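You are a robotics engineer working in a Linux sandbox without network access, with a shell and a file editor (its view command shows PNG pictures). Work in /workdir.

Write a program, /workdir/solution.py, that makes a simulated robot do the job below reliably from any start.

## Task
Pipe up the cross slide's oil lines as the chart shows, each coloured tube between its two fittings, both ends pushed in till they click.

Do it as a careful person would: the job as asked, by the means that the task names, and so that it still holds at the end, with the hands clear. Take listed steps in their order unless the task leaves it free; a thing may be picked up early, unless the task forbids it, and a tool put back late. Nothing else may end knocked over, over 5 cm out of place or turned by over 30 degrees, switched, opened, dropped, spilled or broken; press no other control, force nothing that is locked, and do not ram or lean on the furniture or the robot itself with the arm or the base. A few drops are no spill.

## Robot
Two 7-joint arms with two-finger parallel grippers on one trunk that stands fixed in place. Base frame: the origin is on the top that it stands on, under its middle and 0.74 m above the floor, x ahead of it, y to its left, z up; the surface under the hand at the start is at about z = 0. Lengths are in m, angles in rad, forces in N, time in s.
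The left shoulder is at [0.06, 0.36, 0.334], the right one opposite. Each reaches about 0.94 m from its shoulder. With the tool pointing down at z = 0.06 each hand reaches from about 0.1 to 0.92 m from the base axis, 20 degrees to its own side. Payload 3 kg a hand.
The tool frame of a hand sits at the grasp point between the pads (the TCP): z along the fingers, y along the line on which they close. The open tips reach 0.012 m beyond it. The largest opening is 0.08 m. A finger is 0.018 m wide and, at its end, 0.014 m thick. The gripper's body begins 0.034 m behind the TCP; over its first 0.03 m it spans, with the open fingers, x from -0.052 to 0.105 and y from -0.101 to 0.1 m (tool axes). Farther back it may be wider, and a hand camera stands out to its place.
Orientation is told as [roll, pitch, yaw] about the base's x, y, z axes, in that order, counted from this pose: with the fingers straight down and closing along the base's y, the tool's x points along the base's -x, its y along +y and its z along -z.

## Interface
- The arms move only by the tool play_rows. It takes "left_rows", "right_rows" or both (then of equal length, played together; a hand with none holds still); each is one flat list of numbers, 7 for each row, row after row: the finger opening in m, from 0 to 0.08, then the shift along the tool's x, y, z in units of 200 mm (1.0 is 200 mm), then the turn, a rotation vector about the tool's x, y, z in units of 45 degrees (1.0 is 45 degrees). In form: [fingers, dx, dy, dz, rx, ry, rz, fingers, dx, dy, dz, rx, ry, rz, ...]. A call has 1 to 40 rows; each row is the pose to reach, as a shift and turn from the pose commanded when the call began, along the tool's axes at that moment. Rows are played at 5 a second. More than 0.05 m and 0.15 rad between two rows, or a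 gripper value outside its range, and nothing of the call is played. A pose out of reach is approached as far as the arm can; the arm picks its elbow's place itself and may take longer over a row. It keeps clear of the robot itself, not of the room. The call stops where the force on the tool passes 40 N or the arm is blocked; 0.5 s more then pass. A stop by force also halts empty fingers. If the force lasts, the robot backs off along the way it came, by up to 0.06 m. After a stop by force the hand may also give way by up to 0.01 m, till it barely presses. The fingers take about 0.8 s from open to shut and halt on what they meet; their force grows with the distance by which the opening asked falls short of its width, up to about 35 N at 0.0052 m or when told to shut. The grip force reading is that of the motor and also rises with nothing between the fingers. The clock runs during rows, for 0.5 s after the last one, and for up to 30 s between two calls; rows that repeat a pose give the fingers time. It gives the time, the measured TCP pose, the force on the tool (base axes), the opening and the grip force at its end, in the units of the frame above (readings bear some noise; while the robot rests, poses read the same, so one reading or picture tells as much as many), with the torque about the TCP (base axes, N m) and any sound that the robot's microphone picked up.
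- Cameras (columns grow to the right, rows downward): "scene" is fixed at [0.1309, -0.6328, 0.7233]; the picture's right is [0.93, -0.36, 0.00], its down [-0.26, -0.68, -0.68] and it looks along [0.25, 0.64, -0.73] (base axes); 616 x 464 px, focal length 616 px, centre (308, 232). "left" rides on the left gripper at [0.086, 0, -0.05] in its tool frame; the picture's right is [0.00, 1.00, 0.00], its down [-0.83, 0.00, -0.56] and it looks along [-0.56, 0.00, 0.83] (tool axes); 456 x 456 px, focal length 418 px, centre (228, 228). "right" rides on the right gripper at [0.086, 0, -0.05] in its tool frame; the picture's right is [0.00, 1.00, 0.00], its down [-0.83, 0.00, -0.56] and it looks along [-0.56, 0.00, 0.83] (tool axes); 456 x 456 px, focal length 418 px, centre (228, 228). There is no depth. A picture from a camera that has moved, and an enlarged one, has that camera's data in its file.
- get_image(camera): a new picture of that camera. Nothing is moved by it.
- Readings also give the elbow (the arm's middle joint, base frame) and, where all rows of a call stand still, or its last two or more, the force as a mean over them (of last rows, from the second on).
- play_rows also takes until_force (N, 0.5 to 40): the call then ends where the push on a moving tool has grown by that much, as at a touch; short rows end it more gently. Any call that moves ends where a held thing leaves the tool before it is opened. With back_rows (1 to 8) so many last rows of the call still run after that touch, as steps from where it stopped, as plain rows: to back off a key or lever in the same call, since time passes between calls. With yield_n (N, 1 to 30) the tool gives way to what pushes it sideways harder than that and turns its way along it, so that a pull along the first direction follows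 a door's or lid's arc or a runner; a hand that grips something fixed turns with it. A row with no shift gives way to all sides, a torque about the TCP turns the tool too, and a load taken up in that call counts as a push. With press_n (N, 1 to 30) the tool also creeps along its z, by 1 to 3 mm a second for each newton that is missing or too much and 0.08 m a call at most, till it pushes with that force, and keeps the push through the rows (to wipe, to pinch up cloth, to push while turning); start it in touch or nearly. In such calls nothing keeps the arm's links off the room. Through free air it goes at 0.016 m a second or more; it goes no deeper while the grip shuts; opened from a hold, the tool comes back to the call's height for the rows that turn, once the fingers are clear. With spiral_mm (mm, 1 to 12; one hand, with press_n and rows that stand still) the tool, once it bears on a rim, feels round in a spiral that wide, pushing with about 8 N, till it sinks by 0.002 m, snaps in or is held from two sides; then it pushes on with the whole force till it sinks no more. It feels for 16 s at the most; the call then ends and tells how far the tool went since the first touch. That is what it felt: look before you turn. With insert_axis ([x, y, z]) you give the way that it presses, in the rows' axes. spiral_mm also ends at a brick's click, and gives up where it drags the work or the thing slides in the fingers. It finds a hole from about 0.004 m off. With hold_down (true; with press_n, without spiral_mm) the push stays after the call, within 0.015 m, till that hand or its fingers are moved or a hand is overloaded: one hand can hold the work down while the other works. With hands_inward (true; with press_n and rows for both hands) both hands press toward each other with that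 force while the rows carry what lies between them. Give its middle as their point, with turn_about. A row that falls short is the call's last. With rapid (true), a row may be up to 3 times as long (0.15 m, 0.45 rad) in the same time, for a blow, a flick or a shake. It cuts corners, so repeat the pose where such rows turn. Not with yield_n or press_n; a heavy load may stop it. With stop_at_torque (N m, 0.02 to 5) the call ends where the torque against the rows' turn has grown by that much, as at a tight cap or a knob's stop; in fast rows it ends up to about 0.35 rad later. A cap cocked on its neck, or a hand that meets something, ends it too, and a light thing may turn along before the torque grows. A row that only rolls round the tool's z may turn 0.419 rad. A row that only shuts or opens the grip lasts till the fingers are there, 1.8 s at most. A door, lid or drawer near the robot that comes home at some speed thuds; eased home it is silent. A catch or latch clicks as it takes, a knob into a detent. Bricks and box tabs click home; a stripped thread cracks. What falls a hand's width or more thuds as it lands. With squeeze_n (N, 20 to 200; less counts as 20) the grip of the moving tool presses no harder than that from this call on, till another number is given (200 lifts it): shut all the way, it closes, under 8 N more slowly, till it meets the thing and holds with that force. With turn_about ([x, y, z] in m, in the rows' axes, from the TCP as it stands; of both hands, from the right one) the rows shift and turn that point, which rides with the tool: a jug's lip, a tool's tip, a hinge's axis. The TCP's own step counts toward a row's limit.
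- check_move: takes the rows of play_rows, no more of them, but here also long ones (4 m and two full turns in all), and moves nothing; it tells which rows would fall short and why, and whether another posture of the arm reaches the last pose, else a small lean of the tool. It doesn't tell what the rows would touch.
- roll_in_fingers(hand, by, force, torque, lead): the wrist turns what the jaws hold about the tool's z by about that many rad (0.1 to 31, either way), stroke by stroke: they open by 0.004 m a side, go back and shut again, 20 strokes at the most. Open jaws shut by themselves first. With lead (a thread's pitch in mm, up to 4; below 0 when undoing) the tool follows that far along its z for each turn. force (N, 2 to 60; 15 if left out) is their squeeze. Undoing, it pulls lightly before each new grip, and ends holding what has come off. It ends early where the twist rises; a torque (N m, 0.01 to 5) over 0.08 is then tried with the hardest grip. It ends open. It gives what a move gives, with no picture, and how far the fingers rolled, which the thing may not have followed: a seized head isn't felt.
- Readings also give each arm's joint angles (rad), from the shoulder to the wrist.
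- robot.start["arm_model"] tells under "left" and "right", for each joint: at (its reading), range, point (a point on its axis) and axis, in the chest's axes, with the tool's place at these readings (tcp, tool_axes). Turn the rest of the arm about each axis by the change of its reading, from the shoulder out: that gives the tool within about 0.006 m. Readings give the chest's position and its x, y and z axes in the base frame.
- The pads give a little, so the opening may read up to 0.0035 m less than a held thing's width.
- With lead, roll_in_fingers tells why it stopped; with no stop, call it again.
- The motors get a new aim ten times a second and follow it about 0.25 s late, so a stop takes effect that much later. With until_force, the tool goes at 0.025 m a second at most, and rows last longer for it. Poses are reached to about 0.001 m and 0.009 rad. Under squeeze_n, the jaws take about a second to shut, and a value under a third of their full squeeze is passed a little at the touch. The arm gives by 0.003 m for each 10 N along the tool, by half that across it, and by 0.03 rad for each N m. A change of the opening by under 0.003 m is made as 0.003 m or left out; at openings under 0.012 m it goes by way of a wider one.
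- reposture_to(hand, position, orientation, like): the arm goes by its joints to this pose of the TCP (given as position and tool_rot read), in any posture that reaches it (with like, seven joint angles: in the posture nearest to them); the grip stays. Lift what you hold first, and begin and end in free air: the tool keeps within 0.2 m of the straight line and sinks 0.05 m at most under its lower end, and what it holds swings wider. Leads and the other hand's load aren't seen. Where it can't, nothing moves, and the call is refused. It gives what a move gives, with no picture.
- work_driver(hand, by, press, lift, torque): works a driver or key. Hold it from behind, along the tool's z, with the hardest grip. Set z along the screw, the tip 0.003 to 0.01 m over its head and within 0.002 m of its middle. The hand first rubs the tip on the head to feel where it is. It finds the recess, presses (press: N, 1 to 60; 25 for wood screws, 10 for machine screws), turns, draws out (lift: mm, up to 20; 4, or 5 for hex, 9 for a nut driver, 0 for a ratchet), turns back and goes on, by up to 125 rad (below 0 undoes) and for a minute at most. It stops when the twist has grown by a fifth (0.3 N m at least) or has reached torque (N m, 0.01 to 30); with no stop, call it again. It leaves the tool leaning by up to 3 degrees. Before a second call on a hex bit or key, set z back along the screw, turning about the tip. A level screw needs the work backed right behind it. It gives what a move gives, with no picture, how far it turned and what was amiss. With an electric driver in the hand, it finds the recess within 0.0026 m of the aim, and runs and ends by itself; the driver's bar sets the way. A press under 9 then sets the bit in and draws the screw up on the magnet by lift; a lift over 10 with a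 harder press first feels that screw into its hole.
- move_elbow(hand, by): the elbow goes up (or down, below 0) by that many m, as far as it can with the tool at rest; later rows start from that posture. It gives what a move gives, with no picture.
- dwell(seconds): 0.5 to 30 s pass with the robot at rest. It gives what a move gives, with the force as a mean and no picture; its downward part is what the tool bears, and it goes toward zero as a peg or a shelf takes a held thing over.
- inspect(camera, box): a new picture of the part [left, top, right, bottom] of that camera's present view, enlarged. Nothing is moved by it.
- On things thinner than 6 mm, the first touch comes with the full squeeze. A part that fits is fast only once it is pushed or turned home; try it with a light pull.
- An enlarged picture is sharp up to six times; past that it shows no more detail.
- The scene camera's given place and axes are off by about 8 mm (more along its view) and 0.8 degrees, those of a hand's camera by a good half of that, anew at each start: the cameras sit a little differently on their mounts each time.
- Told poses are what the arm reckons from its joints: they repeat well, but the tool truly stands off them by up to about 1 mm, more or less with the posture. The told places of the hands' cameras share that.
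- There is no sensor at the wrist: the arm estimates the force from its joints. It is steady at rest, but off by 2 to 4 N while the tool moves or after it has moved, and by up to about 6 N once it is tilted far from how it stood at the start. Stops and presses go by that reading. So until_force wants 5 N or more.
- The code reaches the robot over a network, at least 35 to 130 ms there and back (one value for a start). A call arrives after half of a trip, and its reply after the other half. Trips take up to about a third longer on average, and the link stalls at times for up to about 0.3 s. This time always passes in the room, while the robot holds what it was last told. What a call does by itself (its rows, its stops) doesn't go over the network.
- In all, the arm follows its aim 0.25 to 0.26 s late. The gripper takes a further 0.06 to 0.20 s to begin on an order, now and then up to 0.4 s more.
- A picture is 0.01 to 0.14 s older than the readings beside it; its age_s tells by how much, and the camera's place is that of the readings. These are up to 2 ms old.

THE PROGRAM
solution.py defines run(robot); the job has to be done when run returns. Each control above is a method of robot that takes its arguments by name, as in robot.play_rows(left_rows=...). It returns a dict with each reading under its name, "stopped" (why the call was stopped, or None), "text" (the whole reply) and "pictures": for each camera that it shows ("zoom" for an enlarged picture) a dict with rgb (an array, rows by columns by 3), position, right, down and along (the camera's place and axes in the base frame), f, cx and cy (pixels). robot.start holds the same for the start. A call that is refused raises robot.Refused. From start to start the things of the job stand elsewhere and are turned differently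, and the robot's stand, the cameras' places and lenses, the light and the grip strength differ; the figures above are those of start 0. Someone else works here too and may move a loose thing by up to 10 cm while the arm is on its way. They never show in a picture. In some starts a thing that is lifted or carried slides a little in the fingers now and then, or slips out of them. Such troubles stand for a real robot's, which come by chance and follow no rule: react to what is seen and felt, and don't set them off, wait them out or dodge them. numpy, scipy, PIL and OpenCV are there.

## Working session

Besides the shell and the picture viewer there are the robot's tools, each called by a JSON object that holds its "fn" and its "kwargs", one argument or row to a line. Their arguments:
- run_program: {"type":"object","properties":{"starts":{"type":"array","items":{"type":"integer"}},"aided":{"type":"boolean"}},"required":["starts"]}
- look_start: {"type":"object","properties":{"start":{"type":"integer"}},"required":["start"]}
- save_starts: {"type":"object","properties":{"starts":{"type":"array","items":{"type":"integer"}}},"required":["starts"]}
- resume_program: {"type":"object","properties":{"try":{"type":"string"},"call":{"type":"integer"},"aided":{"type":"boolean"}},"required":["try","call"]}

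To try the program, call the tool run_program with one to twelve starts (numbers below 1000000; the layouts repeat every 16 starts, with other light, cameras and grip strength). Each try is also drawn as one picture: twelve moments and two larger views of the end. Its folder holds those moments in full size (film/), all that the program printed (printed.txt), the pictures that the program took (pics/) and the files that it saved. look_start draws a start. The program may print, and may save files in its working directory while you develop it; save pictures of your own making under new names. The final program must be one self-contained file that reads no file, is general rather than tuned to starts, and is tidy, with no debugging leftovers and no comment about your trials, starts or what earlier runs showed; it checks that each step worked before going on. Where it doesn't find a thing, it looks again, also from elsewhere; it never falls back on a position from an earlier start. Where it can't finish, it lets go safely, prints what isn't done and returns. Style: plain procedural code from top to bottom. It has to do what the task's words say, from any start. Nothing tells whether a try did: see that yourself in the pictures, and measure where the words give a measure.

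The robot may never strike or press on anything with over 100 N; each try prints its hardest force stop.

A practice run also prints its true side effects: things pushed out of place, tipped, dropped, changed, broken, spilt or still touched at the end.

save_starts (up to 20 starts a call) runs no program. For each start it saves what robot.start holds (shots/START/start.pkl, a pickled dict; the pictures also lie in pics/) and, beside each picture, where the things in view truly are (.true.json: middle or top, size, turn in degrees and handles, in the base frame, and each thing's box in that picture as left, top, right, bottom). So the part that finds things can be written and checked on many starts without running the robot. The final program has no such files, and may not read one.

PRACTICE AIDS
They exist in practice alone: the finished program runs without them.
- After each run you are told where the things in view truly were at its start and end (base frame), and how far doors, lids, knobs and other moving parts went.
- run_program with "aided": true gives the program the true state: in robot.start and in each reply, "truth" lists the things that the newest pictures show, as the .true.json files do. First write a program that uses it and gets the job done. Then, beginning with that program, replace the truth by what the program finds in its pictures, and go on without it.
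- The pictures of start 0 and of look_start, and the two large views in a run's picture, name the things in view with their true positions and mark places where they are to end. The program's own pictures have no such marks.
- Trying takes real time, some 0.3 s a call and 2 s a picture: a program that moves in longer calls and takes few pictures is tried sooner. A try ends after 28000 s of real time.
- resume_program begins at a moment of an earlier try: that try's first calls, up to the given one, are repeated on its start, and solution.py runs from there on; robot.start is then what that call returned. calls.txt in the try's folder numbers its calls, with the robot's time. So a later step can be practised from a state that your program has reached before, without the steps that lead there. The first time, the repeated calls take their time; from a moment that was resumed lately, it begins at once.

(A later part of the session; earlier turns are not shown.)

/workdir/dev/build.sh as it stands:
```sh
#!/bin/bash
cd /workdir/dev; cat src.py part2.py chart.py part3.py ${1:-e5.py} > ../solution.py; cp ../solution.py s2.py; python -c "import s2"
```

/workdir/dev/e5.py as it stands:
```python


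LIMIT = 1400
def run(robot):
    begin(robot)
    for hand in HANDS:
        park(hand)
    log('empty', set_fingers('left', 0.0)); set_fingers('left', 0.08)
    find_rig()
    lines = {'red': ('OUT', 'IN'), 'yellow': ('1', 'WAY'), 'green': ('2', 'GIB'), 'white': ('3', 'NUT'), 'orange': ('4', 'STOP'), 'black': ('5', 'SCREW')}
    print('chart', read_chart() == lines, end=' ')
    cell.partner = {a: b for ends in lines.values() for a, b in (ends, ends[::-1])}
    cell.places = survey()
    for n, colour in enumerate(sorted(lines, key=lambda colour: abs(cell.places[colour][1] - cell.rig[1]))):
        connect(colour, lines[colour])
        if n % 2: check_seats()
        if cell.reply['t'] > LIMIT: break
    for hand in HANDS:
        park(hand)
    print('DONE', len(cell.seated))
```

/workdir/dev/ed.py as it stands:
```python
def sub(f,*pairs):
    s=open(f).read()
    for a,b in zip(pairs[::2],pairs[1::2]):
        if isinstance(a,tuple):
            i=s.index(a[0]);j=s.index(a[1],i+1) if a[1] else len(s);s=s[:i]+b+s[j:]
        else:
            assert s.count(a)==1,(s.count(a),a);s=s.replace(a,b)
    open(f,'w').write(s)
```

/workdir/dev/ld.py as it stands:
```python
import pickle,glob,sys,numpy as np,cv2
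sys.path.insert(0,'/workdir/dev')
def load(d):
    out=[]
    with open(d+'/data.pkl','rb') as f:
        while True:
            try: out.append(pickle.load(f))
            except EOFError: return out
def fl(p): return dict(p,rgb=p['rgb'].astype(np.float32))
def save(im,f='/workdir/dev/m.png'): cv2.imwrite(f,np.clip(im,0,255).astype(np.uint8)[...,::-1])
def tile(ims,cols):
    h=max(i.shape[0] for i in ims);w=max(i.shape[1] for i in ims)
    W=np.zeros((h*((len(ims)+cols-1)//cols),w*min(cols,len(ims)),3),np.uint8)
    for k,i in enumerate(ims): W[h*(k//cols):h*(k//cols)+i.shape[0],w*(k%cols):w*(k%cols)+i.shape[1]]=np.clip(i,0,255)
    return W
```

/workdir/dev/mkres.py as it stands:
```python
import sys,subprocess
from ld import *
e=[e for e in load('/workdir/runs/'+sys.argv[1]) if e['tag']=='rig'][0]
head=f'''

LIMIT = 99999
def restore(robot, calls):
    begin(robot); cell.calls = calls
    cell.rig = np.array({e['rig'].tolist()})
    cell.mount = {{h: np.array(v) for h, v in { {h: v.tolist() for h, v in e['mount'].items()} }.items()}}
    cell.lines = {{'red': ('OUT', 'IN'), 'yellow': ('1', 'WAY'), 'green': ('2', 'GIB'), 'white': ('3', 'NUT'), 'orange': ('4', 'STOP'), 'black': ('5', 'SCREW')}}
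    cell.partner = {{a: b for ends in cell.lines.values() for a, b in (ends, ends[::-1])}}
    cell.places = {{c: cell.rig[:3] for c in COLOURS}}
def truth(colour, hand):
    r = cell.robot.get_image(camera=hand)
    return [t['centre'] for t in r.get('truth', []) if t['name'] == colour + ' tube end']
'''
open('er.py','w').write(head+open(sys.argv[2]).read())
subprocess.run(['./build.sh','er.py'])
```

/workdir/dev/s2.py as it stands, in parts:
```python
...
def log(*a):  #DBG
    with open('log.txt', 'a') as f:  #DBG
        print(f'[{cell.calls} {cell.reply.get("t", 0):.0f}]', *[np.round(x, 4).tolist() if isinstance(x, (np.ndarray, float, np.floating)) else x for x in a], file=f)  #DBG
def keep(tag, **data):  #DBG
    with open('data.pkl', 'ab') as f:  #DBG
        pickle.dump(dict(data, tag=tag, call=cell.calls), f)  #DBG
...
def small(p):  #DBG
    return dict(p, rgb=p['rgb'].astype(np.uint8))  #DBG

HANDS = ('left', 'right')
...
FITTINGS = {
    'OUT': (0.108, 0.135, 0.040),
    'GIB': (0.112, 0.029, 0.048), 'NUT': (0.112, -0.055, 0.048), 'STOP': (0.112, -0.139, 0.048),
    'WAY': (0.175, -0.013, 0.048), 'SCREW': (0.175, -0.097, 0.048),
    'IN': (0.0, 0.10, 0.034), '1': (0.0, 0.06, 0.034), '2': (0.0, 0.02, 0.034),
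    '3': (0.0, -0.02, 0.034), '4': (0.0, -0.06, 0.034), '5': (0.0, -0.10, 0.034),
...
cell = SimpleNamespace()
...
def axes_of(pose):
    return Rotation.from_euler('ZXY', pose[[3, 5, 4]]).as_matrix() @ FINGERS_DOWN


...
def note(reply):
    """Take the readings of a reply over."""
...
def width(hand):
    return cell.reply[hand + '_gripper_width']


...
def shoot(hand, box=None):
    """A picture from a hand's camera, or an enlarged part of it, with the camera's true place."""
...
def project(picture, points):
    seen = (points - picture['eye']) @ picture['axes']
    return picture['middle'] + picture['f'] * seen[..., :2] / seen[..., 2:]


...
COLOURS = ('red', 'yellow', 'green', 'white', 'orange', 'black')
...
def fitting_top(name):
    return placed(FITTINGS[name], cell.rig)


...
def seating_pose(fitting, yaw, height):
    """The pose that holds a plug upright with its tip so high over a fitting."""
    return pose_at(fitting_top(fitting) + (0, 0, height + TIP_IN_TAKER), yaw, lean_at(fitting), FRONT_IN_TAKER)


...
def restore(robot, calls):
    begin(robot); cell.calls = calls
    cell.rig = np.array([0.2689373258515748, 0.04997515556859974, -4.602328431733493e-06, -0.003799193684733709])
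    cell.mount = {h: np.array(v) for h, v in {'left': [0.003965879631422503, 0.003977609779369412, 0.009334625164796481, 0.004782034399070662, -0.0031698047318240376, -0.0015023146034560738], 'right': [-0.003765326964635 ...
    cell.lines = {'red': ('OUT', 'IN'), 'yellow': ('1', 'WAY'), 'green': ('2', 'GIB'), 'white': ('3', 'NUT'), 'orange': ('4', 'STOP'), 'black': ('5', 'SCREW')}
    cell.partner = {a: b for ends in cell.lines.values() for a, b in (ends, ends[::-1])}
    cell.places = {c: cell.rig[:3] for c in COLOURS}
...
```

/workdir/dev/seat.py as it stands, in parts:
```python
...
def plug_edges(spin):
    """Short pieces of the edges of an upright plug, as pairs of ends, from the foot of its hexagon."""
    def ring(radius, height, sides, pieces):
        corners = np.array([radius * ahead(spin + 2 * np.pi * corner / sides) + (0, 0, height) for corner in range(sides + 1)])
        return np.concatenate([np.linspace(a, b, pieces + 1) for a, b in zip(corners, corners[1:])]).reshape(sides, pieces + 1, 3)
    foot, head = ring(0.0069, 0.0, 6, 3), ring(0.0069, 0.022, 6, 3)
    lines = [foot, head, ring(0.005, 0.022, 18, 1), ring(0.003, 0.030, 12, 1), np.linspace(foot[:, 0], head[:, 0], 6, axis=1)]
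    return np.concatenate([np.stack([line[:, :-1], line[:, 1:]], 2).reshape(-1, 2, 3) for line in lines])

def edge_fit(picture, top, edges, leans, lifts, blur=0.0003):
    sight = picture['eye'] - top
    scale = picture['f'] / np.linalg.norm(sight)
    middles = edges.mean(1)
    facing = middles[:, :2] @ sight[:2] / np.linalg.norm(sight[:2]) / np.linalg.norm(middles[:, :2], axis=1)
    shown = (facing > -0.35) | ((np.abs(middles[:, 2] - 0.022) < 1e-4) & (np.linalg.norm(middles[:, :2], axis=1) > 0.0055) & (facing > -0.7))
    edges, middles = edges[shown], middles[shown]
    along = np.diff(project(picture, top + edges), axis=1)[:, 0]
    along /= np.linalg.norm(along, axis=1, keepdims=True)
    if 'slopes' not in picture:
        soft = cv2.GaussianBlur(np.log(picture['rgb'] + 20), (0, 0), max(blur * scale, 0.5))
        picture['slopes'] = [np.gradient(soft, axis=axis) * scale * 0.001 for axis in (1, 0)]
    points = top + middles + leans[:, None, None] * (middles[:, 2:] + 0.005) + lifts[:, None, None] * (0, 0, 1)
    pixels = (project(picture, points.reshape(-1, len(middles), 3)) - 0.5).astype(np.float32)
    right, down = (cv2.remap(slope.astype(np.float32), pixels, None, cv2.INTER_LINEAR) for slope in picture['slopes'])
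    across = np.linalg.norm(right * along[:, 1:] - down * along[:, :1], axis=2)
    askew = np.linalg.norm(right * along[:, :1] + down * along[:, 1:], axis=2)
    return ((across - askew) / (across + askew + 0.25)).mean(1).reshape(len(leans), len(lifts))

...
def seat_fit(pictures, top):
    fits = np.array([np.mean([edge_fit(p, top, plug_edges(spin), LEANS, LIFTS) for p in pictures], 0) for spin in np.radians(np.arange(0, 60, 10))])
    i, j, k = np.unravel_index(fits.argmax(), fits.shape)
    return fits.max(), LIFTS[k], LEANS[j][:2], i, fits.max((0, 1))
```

```bash
cd /workdir/dev; python - <<'E'
from ed import sub
sub('seat.py',"foot, head = ring(0.0069, 0.0, 6, 3), ring(0.0069, 0.022, 6, 3)","foot, head = ring(0.0068, 0.0, 6, 3), ring(0.0068, 0.021, 6, 3)",
"ring(0.005, 0.022, 18, 1), ring(0.003, 0.030, 12, 1)","ring(0.0046, 0.021, 18, 1), ring(0.003, 0.030, 12, 1)","middles[:, 2] - 0.022","middles[:, 2] - 0.021")
E
cat > t16.py <<'E'
from ld import *
from seat import *
from multiprocessing import Pool
def job(d):
    out=[]
    L=[e for e in load(d) if e['tag']=='check']
    for e in (L[0],L[-1]):
        cell.rig=e['rig'];P=[fl(p) for p in e['pics']]
        for n in FITTINGS:
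            top=fitting_top(n)
            T=[t for t in e['truth'] or [] if 'tube end' in t['name'] and np.linalg.norm(np.array(t['centre'])-top-[0,0,.011])<0.008]
            r=seat_fit(P,top)
            out.append((d[-7:],e['call'],n,e['seated'].get(n),T[0]['centre'][2]-FITTINGS[n][2]-0.010 if T else None,r[0],r[1]))
    return out
if __name__=='__main__':
    R=sum(Pool(2).map(job,sorted(glob.glob(sys.argv[1]))),[])
    pickle.dump(R,open('/tmp/seat.pkl','wb'))
    S=[r for r in R if r[3]]
    for c in COLOURS:
        A=np.array([(r[5],r[6]*1000) for r in S if r[3]==c and (r[4] is None or r[4]<0.0015)])
        print(c,len(A),'score',np.round(np.percentile(A[:,0],[0,10,50,100]),2),'lift',np.percentile(A[:,1],[0,10,50,90,100]).round(1))
    print([(r[0],r[2],round(r[4]*1000),round(r[5],2),round(r[6]*1000,1)) for r in S if r[4] and r[4]>0.0005])
    print('odd',[(r[0],r[1],r[2],r[3],round(r[5],2),round(r[6]*1000,1)) for r in S if (r[4] is None or r[4]<0.0005) and (r[6]>0.0016 or r[5]<0.15)])
    print('empty',np.percentile([r[5] for r in R if not r[3]],[0,50,90,100]).round(2))
E
time python t16.py '../runs/021_start*'
```

```text
red 24 score [0.03 0.18 0.22 0.29] lift [-1.   0.   1.   2.5  4. ]
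yellow 42 score [0.15 0.16 0.24 0.31] lift [-2.  -0.5  0.5  2.4  3. ]
green 22 score [0.14 0.2  0.25 0.29] lift [-2.  -0.5  0.5  2.   2.5]
white 22 score [0.17 0.26 0.33 0.39] lift [-1.5 -1.   0.5  2.   3. ]
orange 30 score [0.2  0.22 0.24 0.3 ] lift [-3.  -1.   1.   2.1  2.5]
black 38 score [0.17 0.21 0.29 0.38] lift [-3.  -0.5  0.5  2.2  3. ]
[('start13', '4', 4, np.float64(0.31), np.float64(4.5)), ('start15', 'WAY', 1, np.float64(0.18), np.float64(1.5)), ('start15', 'IN', 3, np.float64(0.23), np.float64(3.0)), ('_start2', 'IN', 1, np.float64(0.21), np.float64(1.5)), ('_start2', '4', 1, np.float64(0.29), np.float64(2.5)), ('_start3', '2', 1, np.float64(0.29), np.float64(-0.5)), ('_start5', 'STOP', 1, np.float64(0.24), np.float64(0.5)), ('_start6', 'IN', 1, np.float64(0.19), np.float64(1.0)), ('_start6', 'STOP', 1, np.float64(0.22), np.float64(1.0)), ('_start6', 'IN', 1, np.float64(0.19), np.float64(1.0))]
odd [('start10', 426, 'WAY', 'yellow', np.float64(0.15), np.float64(1.0)), ('start11', 196, '1', 'yellow', np.float64(0.27), np.float64(2.5)), ('start11', 196, '4', 'orange', np.float64(0.25), np.float64(2.5)), ('start11', 468, 'OUT', 'red', np.float64(0.15), np.float64(3.5)), ('start11', 468, 'GIB', 'green', np.float64(0.2), np.float64(2.5)), ('start11', 468, 'NUT', 'white', np.float64(0.27), np.float64(3.0)), ('start11', 468, 'STOP', 'orange', np.float64(0.2), np.float64(2.5)), ('start11', 468, 'WAY', 'yellow', np.float64(0.2), np.float64(2.5)), ('start11', 468, 'SCREW', 'black', np.float64(0.26), np.float64(3.0)), ('start11', 468, 'IN', 'red', np.float64(0.22), np.float64(4.0)), ('start11', 468, '1', 'yellow', np.float64(0.25), np.float64(3.0)), ('start11', 468, '3', 'white', np.float64(0.29), np.float64(2.5)), ('start11', 468, '4', 'orange', np.float64(0.23), np.float64(2.0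)), ('start11', 468, '5', 'black', np.float64(0.27), np.float64(2.5)), ('start13', 491, '2', 'green', np.float64(0.29), np.float64(2.0)), ('start14', 162, '4', 'orange', np.float64(0.25), np.float64(2.0)), ('start14', 162, '5', 'black', np.float64(0.33), np.float64(2.0)), ('start14', 463, 'OUT', 'red', np.float64(0.22), np.float64(2.0)), ('start14', 463, 'GIB', 'green', np.float64(0.14), np.float64(1.5)), ('start14', 463, 'STOP', 'orange', np.float64(0.22), np.float64(2.0)), ('start14', 463, 'WAY', 'yellow', np.float64(0.21), np.float64(2.0)), ('start14', 463, 'IN', 'red', np.float64(0.24), np.float64(2.0)), ('start14', 463, '1', 'yellow', np.float64(0.25), np.float64(2.5)), ('start14', 463, '2', 'green', np.float64(0.25), np.float64(2.5)), ('start14', 463, '3', 'white', np.float64(0.32), np.float64(2.0)), ('start14', 463, '4', 'orange', np.float64(0.28), np.float64(2.0)), ('start14', 463, '5', 'black', np.float64(0.33), np.float64(2.0)), ('start15', 563, '2', 'green', np.float64(0.15), np.float64(0.0)), ('_start2', 207, '1', 'yellow', np.float64(0.26), np.float64(2.0)), ('_start2', 207, '5', 'black', np.float64(0.37), np.float64(2.5)), ('_start2', 598, '2', 'green', np.float64(0.28), np.float64(2.0)), ('_start2', 598, '3', 'white', np.float64(0.36), np.float64(2.0)), ('_start3', 220, 'OUT', 'red', np.float64(0.22), np.float64(2.5)), ('_start3', 220, 'IN', 'red', np.float64(0.23), np.float64(2.5)), ('_start3', 563, 'IN', 'red', np.float64(0.03), np.float64(2.5)), ('_start5', 153, 'WAY', 'yellow', np.float64(0.2), np.float64(2.0)), ('_start5', 153, '1', 'yellow', np.float64(0.28), np.float64(3.0)), ('_start5', 153, '5', 'black', np.float64(0.34), np.float64(2.5)), ('_start6', 207, 'OUT', 'red', np.float64(0.18), np.float64(2.0))]
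empty [0.02 0.08 0.09 0.12]
real	1m36.684s
user	2m49.971s
sys	0m17.343s
```

```bash
cd /workdir/runs; python3 - <<'E'
import glob,re,numpy as np
for d in sorted(glob.glob('021_start*')):
    L=open(d+'/log.txt').read().split('\n')
    for i,l in enumerate(L):
        if 'scene hang' in l:
            f=lambda l,t:(eval(l[l.index(t)+len(t):l.rindex('[')]),eval(l[l.rindex('['):]))
            P,h=f(l,'hang')
            l2=next(x for x in L[i:] if 'scene laid' in x);Q,g=f(l2,'laid')
            if len(P)==2 and len(Q)==2:
                B=np.array(min(P,key=lambda p:p[2]));C=np.array(min(Q,key=lambda p:p[2]))
                v=B[:2]-h[:2];a=np.array([-np.cos(h[3]),-np.sin(h[3])]);s=np.array([-a[1],a[0]])
                dist=np.linalg.norm(C[:2]-g[:2])
                if dist<0.21 or v@a<0: print(d[9:],l.split()[0],[x for x in L[:i] if '=====' in x][-1].split('=====')[1],'yaw %.1f'%h[3],'B fwd %.3f side %.3f z %.3f'%(v@a,v@s,B[2]),'laid dist %.2f'%dist)
                else: print('.',end='')
E
```

```text
..0 [416  orange 4 yaw 0.5 B fwd 0.029 side -0.012 z 0.078 laid dist 0.15
0 [470  orange 4 yaw 1.0 B fwd 0.025 side -0.004 z 0.075 laid dist 0.12
...........................15 [134  orange 4 yaw 0.6 B fwd 0.006 side -0.069 z 0.025 laid dist 0.14
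.15 [292  red OUT yaw 0.0 B fwd 0.009 side 0.007 z 0.034 laid dist 0.18
15 [362  green 2 yaw 0.3 B fwd 0.014 side -0.047 z 0.029 laid dist 0.19
15 [389  green GIB yaw 0.3 B fwd 0.026 side 0.011 z 0.020 laid dist 0.20
15 [432  green GIB yaw 0.3 B fwd 0.027 side -0.001 z 0.020 laid dist 0.20
..2 [275  red OUT yaw 0.0 B fwd 0.031 side -0.017 z 0.035 laid dist 0.16
2 [302  red IN yaw 0.0 B fwd -0.009 side 0.007 z 0.020 laid dist 0.17
2 [335  red IN yaw -0.0 B fwd 0.018 side 0.006 z 0.020 laid dist 0.18
................6 [163  yellow 1 yaw 1.0 B fwd -0.034 side -0.010 z 0.020 laid dist 0.13
.......9 [413  red IN yaw 0.0 B fwd -0.033 side 0.041 z 0.020 laid dist 0.26
.
```

```bash
cd /workdir/dev; grep -h -B1 "PRESS SCREW" ../runs/021_start13/log.txt | head -1 | cut -c1-80;  grep -h -B1 "PRESS 1 " ../runs/021_start6/log.txt | head -1 | cut -c1-80; cat > r2.py <<'E'
def run(robot):
    restore(robot, 86)
    hand = min(HANDS, key=width)
    fitting = min(FITTINGS, key=lambda n: np.linalg.norm(fitting_top(n)[:2] - cell.pose[hand][:2]))
    yaw = cell.pose[hand][3]
    cell.opening[hand] = 0.0
    def say(tag):
        t = cell.reply['text']; F = cell.reply[hand + '_ft_force']; T = cell.reply[hand + '_ft_torque']
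        keep('hover', pic=small(shoot(hand, [128, 240, 328, 440])), fitting=fitting)
        print(tag, np.round((cell.pose[hand] - seating_pose(fitting, yaw, -0.01))[:3] * 1000, 1), F, T, width(hand), [l[:70] for l in t.split('\n') if 'heard' in l or 'stopped' in l])
    say('before')
    for force in (22, 30):
        down = axes_of(cell.pose[hand]).T @ (0, 0, -1)
        note(cell.robot.play_rows(**{hand + '_rows': [0.0] * 70}, press_n=force, insert_axis=down.tolist()))
        say(force)
E
python mkres.py 021_start13 r2.py; python - <<'E'
from ld import *
import s2
for r in ('021_start6','021_start2'):
  L=[e for e in load('/workdir/runs/'+r) if e['tag']=='look']
  e=max(L,key=lambda e:e['pic']['eye'][0]);p=e['pic'];print(r,p['eye'])
  im=p['rgb'].copy()
  for x in np.arange(0.6,0.91,0.05):
    a,b=s2.project(p,np.array([[x,p['eye'][1]-.1,0],[x,p['eye'][1]+.1,0]])).astype(int);cv2.line(im,tuple(a),tuple(b),(0,255,255),1);cv2.putText(im,'%.2f'%x,tuple(b),0,.4,(0,255,255))
  globals().setdefault('ims',[]).append(im)
save(tile(ims,2))
E
```

```text
[85 190] left to [0.4436, -0.0477, 0.076, 0.0, 0.0] miss [0, 0, 2, -3, 4, 0] q [
[121 268] left to [0.3195, 0.1093, 0.0619, -1.0, 0.0] miss [0, 1, 4, 4, 4, -2] q
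021_start6 [0.59526693 0.47524288 0.43717941]
021_start2 [0.56064792 0.48890343 0.45623613]
```

{"fn": "resume_program", "kwargs": {
  "try": "021_start13",
  "call": 86
}}

```text
start 13: the program ran to its end; ended at 202 s after 5 calls; force stops 0; side effects: black tube b is still touched; black tube is still touched; picture: runs/025_start13/film.png
truly, at the start (base frame, m): red oil tube middle [0.458, -0.256, 0.004]; red tube end middle [0.35, -0.232, 0.006], turned -91.0 degrees; red tube end middle [0.355, -0.285, 0.006], turned -87.0 degrees; yellow oil tube middle [0.298, 0.284, 0.003]; yellow tube end middle [0.189, 0.288, 0.006], turned -79.0 degrees; yellow tube end middle [0.199, 0.239, 0.006], turned -79.0 degrees; green oil tube middle [0.407, -0.32, 0.003]; green tube end middle [0.304, -0.356, 0.006], turned -58.0 degrees; green tube end middle [0.331, -0.398, 0.006], turned -58.0 degrees; white oil tube middle [0.456, 0.497, 0.003]; white tube end middle [0.348, 0.491, 0.006], turned -74.0 degrees; white tube end middle [0.362, 0.443, 0.006], turned -74.0 degrees; orange oil tube middle [0.307, 0.372, 0.003]; orange tube end middle [0.207, 0.415, 0.006], turned -100.0 degrees; orange tube end middle [0.198, 0.366, 0.006], turned -100.0 degrees; black oil tube middle [0.24, -0.146, 0.003]
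truly, at the end (base frame, m): red oil tube middle [0.459, -0.256, 0.004]; red tube end middle [0.35, -0.232, 0.006], turned -91.0 degrees; red tube end middle [0.355, -0.285, 0.006], turned -87.0 degrees; yellow oil tube middle [0.298, 0.284, 0.003]; yellow tube end middle [0.189, 0.288, 0.006], turned -79.0 degrees; yellow tube end middle [0.199, 0.239, 0.006], turned -79.0 degrees; green oil tube middle [0.409, -0.318, 0.003]; green tube end middle [0.309, -0.353, 0.006], turned -59.0 degrees; green tube end middle [0.33, -0.398, 0.006], turned -56.0 degrees; white tube end middle [0.348, 0.491, 0.006], turned -74.0 degrees; white tube end middle [0.362, 0.443, 0.006], turned -74.0 degrees; orange oil tube middle [0.307, 0.372, 0.003]; orange tube end middle [0.207, 0.415, 0.006], turned -100.0 degrees; orange tube end middle [0.198, 0.366, 0.006], turned -100.0 degrees; black oil tube middle [0.361, -0.001, 0.083]; black tube end middle [0.269, -0.05, 0.044], turned -122.0 degrees
before [1.2 0.9 3.6] [-0.7, 0.1, 1.9] [-0.29, -0.45, 0.15] 0.0113 ['stopped in row 5 (left hand): it sank and bears again, or is held from']
22 [1.7 0.2 3.2] [-4.7, 3.4, 19.9] [-0.24, -0.39, 0.16] 0.0114 []
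30 [2.2 0.1 2.9] [-7.8, 6.7, 30.1] [-0.16, -0.33, 0.15] 0.0113 []
```

```bash
cd /workdir/dev; wc -l src.py part2.py chart.py part3.py e5.py seat.py; cat src.py
```

```text
  351 src.py
  132 part2.py
   93 chart.py
  453 part3.py
   20 e5.py
   37 seat.py
 1086 total
"""Pipe up the cross slide's oil lines as the chart shows."""
from collections import namedtuple
from itertools import product
from types import SimpleNamespace

import cv2
import numpy as np
from scipy import ndimage
from scipy.optimize import least_squares, linear_sum_assignment
from scipy.spatial import cKDTree
from scipy.spatial.transform import Rotation
import pickle, time  #DBG
def log(*a):  #DBG
    with open('log.txt', 'a') as f:  #DBG
        print(f'[{cell.calls} {cell.reply.get("t", 0):.0f}]', *[np.round(x, 4).tolist() if isinstance(x, (np.ndarray, float, np.floating)) else x for x in a], file=f)  #DBG
def keep(tag, **data):  #DBG
    with open('data.pkl', 'ab') as f:  #DBG
        pickle.dump(dict(data, tag=tag, call=cell.calls), f)  #DBG
def snap(tag):  #DBG
    r = cell.robot.get_image(camera='scene'); cell.calls += 1; log('scene', tag, [t['centre'] for t in r.get('truth', []) if t['name'] == cell.colour + ' tube end'], cell.pose[cell.busy or 'left'][:4])  #DBG
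def small(p):  #DBG
    return dict(p, rgb=p['rgb'].astype(np.uint8))  #DBG

HANDS = ('left', 'right')
SIDE = {'left': 1, 'right': -1}
OTHER = {'left': 'right', 'right': 'left'}

# The hand: its camera in the tool frame, and the tilt at which that looks straight down.
FINGERS_DOWN = np.diag([-1.0, 1.0, -1.0])
CAMERA_PLACE = np.array([0.086, 0.0, -0.05])
CAMERA_AHEAD = np.array([-0.5634, 0.0, 0.8262])
PLUMB = np.arcsin(0.5634)
PARKED_JOINTS = [-0.19, -0.12, -0.24, 2.06, -0.26, 1.76, -0.39]

# The tops of the fittings, from the foot of the manifold's middle.
FITTINGS = {
    'OUT': (0.108, 0.135, 0.040),
    'GIB': (0.112, 0.029, 0.048), 'NUT': (0.112, -0.055, 0.048), 'STOP': (0.112, -0.139, 0.048),
    'WAY': (0.175, -0.013, 0.048), 'SCREW': (0.175, -0.097, 0.048),
    'IN': (0.0, 0.10, 0.034), '1': (0.0, 0.06, 0.034), '2': (0.0, 0.02, 0.034),
    '3': (0.0, -0.02, 0.034), '4': (0.0, -0.06, 0.034), '5': (0.0, -0.10, 0.034),
}

cell = SimpleNamespace()


# ---------------------------------------------------------------- moving
# A pose is [x, y, z, yaw, tilt, roll]. The tilt is about the line on which the fingers close;
# the roll takes that line out of the level.

def axes_of(pose):
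    return Rotation.from_euler('ZXY', pose[[3, 5, 4]]).as_matrix() @ FINGERS_DOWN


def pose_at(point, yaw=0.0, tilt=0.0, offset=(0, 0, 0), roll=0.0):
    """The pose that brings the place `offset` of the tool frame to `point`."""
    pose = np.array([*point, yaw, tilt, roll])
    pose[:3] -= axes_of(pose) @ offset
    return pose


def raised(pose, by):
    return pose + [0, 0, by, 0, 0, 0]


def wrap(angle, about=0.0):
    return about + (angle - about + np.pi) % (2 * np.pi) - np.pi


def note(reply):
    """Take the readings of a reply over."""
    cell.reply = reply
    for hand in HANDS:
        turn = Rotation.from_euler('xyz', reply[hand + '_tool_rot'])
        yaw, roll, tilt = turn.as_euler('ZXY')
        cell.pose[hand] = np.array([*reply[hand + '_position'], wrap(yaw, cell.pose[hand][3]), tilt, roll])
    if 'heard: pop' in reply.get('text', ''):
        cell.popped = True


def rows_for(hand, poses):
    here, axes = cell.pose[hand], axes_of(cell.pose[hand])
    rows = []
    for pose in poses:
        turn = Rotation.from_matrix(axes.T @ axes_of(pose)).as_rotvec()
        rows += [cell.opening[hand], *((pose[:3] - here[:3]) @ axes / 0.2), *(turn / (np.pi / 4))]
    return {hand + '_rows': [float(value) for value in rows]}


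def path_through(poses, speed):
    """Steps along a chain of poses that start and end gently."""
    poses = np.array(poses)
    legs = np.diff(poses, axis=0)
    steps = np.maximum(np.linalg.norm(legs[:, :3], axis=1) / (speed / 5), np.linalg.norm(legs[:, 3:], axis=1) / 0.13)
    marks = np.r_[0, np.cumsum(steps + 1e-6)]
    count = int(np.ceil(marks[-1])) + 2
    pace = np.minimum(np.minimum(np.arange(1, count + 1), np.arange(count, 0, -1)), 3)
    done = np.cumsum(pace) / pace.sum() * marks[-1]
    return list(np.transpose([np.interp(done, marks, column) for column in poses.T]))


def distance_to(hand, pose):
    """How far a hand is from a pose; a turn counts as the way of a point 0.1 m out."""
    gap = cell.pose[hand] - pose
    return np.linalg.norm(np.r_[gap[:3], 0.1 * wrap(gap[3:])])


def move(hand, *poses, speed=0.22, **stops):
    """Move a hand through the poses; tell whether it arrived."""
    path = path_through([cell.pose[hand], *poses], speed)
    for first in range(0, len(path), 40):
        part = path[first:first + 40]
        note(cell.robot.play_rows(**rows_for(hand, part), **stops))
        cell.calls += 1  #DBG
        cell.pose[hand][3] = wrap(cell.pose[hand][3], min(part, key=lambda pose: distance_to(hand, pose))[3])
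        if cell.reply['stopped'] or distance_to(hand, part[-1]) > 0.01:
            break
    miss = cell.pose[hand] - poses[-1]  #DBG
    log(hand, 'to', poses[-1][:5], 'miss', np.round(miss * 1000).astype(int).tolist(), 'q', np.round(cell.reply[hand + '_joint angles'], 2), 'F', np.round(cell.reply[hand + '_ft_force'], 1), 'w', cell.reply[hand + '_gripper_width'], (cell.reply['stopped'] or '')[:90], [l for l in cell.reply['text'].split('\n') if not l.startswith(('left_', 'right_', 'chest', 't:', 'truth', 'stopped')) and 'joints allow' not in l] or '')  #DBG
    return not cell.reply['stopped'] and distance_to(hand, poses[-1]) < 0.01


def set_fingers(hand, opening):
    """Open or shut the fingers; give the width that they end at."""
    cell.opening[hand] = opening
    note(cell.robot.play_rows(**{hand + '_rows': [opening, 0, 0, 0, 0, 0, 0] * 3}))
    cell.calls += 1  #DBG
    log(hand, 'fingers', opening, width(hand), cell.reply[hand + '_gripper_force'], cell.reply[hand + '_ft_force'])  #DBG
    return width(hand)


def width(hand):
    return cell.reply[hand + '_gripper_width']


def shoulder(hand):
    return np.array([0.06, 0.36 * SIDE[hand], 0.334])


def wrist_middle(hand, point):
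    """The yaw at which the last joint is in the middle of its range."""
    away = point[:3] - shoulder(hand)
    return np.arctan2(away[1], away[0]) - SIDE[hand] * np.pi / 4


def wrist_yaw(hand, point, yaw):
    return wrap(yaw, wrist_middle(hand, point))


def stretch(hand, pose):
    """The distance from the shoulder to the wrist."""
    along = axes_of(pose)[:, 2]
    back = shoulder(hand) - pose[:3] + 0.21 * along
    return np.hypot(back @ along, np.linalg.norm(np.cross(back, along)) - 0.088)


def from_other_arm(hand, pose):
    """The level way from the other arm's shoulder to the wrist."""
    return (pose[:3] - 0.21 * axes_of(pose)[:, 2] - shoulder(OTHER[hand]))[:2]


def reach_margin(hand, pose):
    """How far a pose lies inside what the arm reaches in its usual posture."""
    span, twist = stretch(hand, pose), abs(pose[3] - wrist_middle(hand, pose))
    return min(span - 0.205, 0.70 - span, 0.1 * (2.65 - twist), np.linalg.norm(from_other_arm(hand, pose)) - 0.25)


def eased(hand, pose):
    """The pose, shifted on its level as far as is needed to reach it with ease."""
    pose = pose.copy()
    for _ in range(60):
        span, away = stretch(hand, pose), from_other_arm(hand, pose)
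        if not 0.225 < span < 0.68:
            away = (pose[:2] - shoulder(hand)[:2]) * np.sign(0.45 - span)
        elif np.linalg.norm(away) > 0.27:
            break
        pose[:2] += 0.004 * away / np.linalg.norm(away)
    return pose


def way_through(hand, poses):
    """The way along a chain of poses, bent where it would be out of reach."""
    chain, way = [cell.pose[hand], *poses], []
    for start, end in zip(chain, chain[1:]):
        count = 2 + int(np.linalg.norm((end - start) * [10, 10, 10, 2, 2, 2]))
        way += [eased(hand, start + (end - start) * step / count) for step in range(1, count + 1)]
    return way[:-1] + [poses[-1]]


def travel(hand, *poses, speed=0.22):
    return move(hand, *way_through(hand, poses), speed=speed)


def reachable(hand, poses):
    text = cell.robot.check_move(**rows_for(hand, poses[-40:]))['text']
    cell.calls += 1  #DBG
    if 'fall short' in text: log('UNREACHABLE', len(poses), text[:200])  #DBG
    return 'fall short' not in text


def fly(hand, pose):
    """Take an empty hand to a pose over the top of everything, once the other is out of its way."""
    if cell.busy == OTHER[hand]:
        park(OTHER[hand])
    cell.busy = hand
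    here = cell.pose[hand]
    return travel(hand, *(raised(end, max(0.27 - end[2], 0.0)) for end in (here, pose)), pose)


def park(hand):
    here, home = cell.pose[hand], pose_at((0.40, 0.58 * SIDE[hand], 0.38), 0, PLUMB)
    cell.opening[hand] = 0.08 if here[2] > 0.2 else cell.opening[hand]
    arrived = travel(hand, raised(here, max(0.33 - here[2], 0.0)), home)
    if not arrived or np.abs(np.subtract(cell.reply[hand + '_joint angles'], PARKED_JOINTS)).max() > 0.6:
        note(cell.robot.reposture_to(hand=hand, position=home[:3].tolist(), orientation=[0.0, PLUMB, 0.0], like=PARKED_JOINTS))
        cell.calls += 1  #DBG
        cell.pose[hand][3] = wrap(cell.pose[hand][3])
        log(hand, 'repostured', np.round(cell.reply[hand + '_joint angles'], 2), cell.pose[hand], cell.reply['stopped'])  #DBG
    cell.opening[hand] = 0.08
    if cell.busy == hand:
        cell.busy = None


# ---------------------------------------------------------------- pictures

def view_pose(target, distance, yaw=0.0, tilt=PLUMB):
    return pose_at(target, yaw, tilt, CAMERA_PLACE + distance * CAMERA_AHEAD)


def remounted(picture, error):
    axes = picture['axes']
    return dict(picture, eye=picture['eye'] + axes @ error[:3], axes=axes @ Rotation.from_rotvec(error[3:]).as_matrix())


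def shoot(hand, box=None):
    """A picture from a hand's camera, or an enlarged part of it, with the camera's true place."""
    if box is None:
        raw = cell.robot.get_image(camera=hand)['pictures'][hand]
    else:
        raw = cell.robot.inspect(camera=hand, box=box)['pictures']['zoom']
    cell.calls += 1  #DBG
    picture = dict(rgb=np.asarray(raw['rgb'], np.float32), eye=np.array(raw['position']), f=raw['f'], hand=hand,
                   axes=np.c_[raw['right'], raw['down'], raw['along']], middle=np.array([raw['cx'], raw['cy']]))
    return remounted(picture, cell.mount[hand])


def project(picture, points):
    seen = (points - picture['eye']) @ picture['axes']
    return picture['middle'] + picture['f'] * seen[..., :2] / seen[..., 2:]


def on_level(picture, pixels, z):
    """Where the rays through these pixels meet the height z."""
    rays = np.c_[(pixels - picture['middle']) / picture['f'], np.ones(len(pixels))] @ picture['axes'].T
    return picture['eye'] + rays * (z - picture['eye'][2]) / rays[:, 2:]


def colours_at(picture, points):
    pixels = (project(picture, points) - 0.5).astype(np.float32)
    return cv2.remap(picture['rgb'], pixels, None, cv2.INTER_LINEAR, borderMode=cv2.BORDER_REPLICATE)


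def level_grid(centre, half, step, z):
    span = np.arange(-half, half + step / 2, step)
    return np.stack(np.broadcast_arrays(centre[0] + span[:, None], centre[1] + span, z), -1)


def ramp(value, zero, one):
    return np.clip((value - zero) / (one - zero), 0, 1).astype(np.float32)


# ---------------------------------------------------------------- the rig

def placed(points, rig):
    """Points of the rig in the base frame; rig is [x, y, z, yaw]."""
    return Rotation.from_rotvec([0, 0, rig[3]]).apply(points) + rig[:3]


def bores_in(picture):
    """The pixels at the middles of holes in brass."""
    rgb = cv2.GaussianBlur(picture['rgb'], (0, 0), 0.6)
    rgb *= np.median(rgb.mean(2)) / np.median(rgb.reshape(-1, 3), 0)
    yellow = rgb[..., :2].min(2) - rgb[..., 2]
    brass = (yellow > 0.25 * (rgb[..., 0] + 10)) & (yellow > 18) & (rgb[..., 1] > 0.55 * rgb[..., 0])
    holes, count = ndimage.label(ndimage.binary_fill_holes(brass) & ~brass)
    sizes = np.bincount(holes.ravel())
    labels = [label for label in range(1, count + 1) if 10 <= sizes[label] <= 900]
    return np.reshape(ndimage.center_of_mass(holes, holes, labels), (-1, 2))[:, ::-1] + 0.5


def match_rig(picture, bores, yaws):
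    """The place of the rig that explains most of the bores, and pairs of fitting and pixel."""
    model = np.array(list(FITTINGS.values()))
    spots = np.array([on_level(picture, bores, z)[:, :2] for z in model[:, 2]])
    best = (0.0, None, [])
    for yaw in yaws:
        origins = spots - placed(model, [0, 0, 0, yaw])[:, None, :2]
        for origin in origins.reshape(-1, 2):
            gaps = np.linalg.norm(origins - origin, axis=2)
            score = ramp(gaps.min(1), 0.01, 0).sum()
            if score > best[0]:
                pairs = [(model[i], bores[gaps[i].argmin()]) for i in np.flatnonzero(gaps.min(1) < 0.007)]
                best = (score, np.array([*origin, 0, yaw]), pairs)
    return best[1:]


def find_rig():
    """Find the rig, and from its bores how each camera truly sits on its hand."""
    rig = None
    for hand, x, y in (('left', 0.38, 0.08), ('right', 0.38, -0.12), ('left', 0.46, 0.28), ('right', 0.28, 0.0)):
        fly(hand, view_pose((x, y, 0), 0.50))
        picture = shoot(hand)
        guess, pairs = match_rig(picture, bores_in(picture), np.radians(np.arange(-30, 31, 2)))
        if len(pairs) >= 7:
            rig = guess
            break
    if rig is None:
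        return False
    views = []
    for hand in HANDS:
        for distance, yaw, tilt in ((0.38, 0.0, PLUMB), (0.36, 0.9, 0.45), (0.27, 0.0, 0.1), (0.36, -0.9, 0.45)):
            fly(hand, view_pose(placed((0.07, 0, 0.04), rig), distance, yaw * SIDE[hand], tilt))
            picture = shoot(hand)
            guess, pairs = match_rig(picture, bores_in(picture), rig[3] + np.radians([-2, -1, 0, 1, 2]))
            if len(pairs) >= 4 and np.linalg.norm(guess[:2] - rig[:2]) < 0.03:
                views.append((picture, *map(np.array, zip(*pairs))))

    def misfit(unknown):
        errors = dict(zip(HANDS, unknown[4:].reshape(2, 6)))
        gaps = [project(remounted(picture, errors[picture['hand']]), placed(tops, unknown[:4])) - pixels
                for picture, tops, pixels in views]
        return np.r_[np.concatenate(gaps).ravel(), unknown[2] / 0.0002, unknown[4:] / np.tile([0.004] * 3 + [0.008] * 3, 2)]

    if any(sum(view[0]['hand'] == hand for view in views) < 2 for hand in HANDS):
        return False
    fit = least_squares(misfit, np.r_[rig, np.zeros(12)], loss='soft_l1', x_scale=0.001)
    cell.rig, cell.mount = fit.x[:4], dict(zip(HANDS, fit.x[4:].reshape(2, 6)))
    log('rig', cell.rig, 'mount', np.round(fit.x[4:] * 1000, 1), [len(v[1]) for v in views], 'rms', float(np.sqrt(np.mean(fit.fun[:-13] ** 2))))  #DBG
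    keep('rig', rig=cell.rig, mount=cell.mount, views=[(dict(v[0], rgb=v[0]['rgb'].astype(np.uint8)), *v[1:]) for v in views])  #DBG
    return True


def begin(robot):
    cell.robot = robot
    cell.calls = 0  #DBG
    cell.pose = {hand: np.zeros(6) for hand in HANDS}
    cell.opening = {hand: 0.08 for hand in HANDS}
    cell.mount = {hand: np.zeros(6) for hand in HANDS}
    cell.busy, cell.popped, cell.seated, cell.failures = None, False, {}, []
    cell.clutter = np.zeros((1, 3))
    note(robot.start)
```

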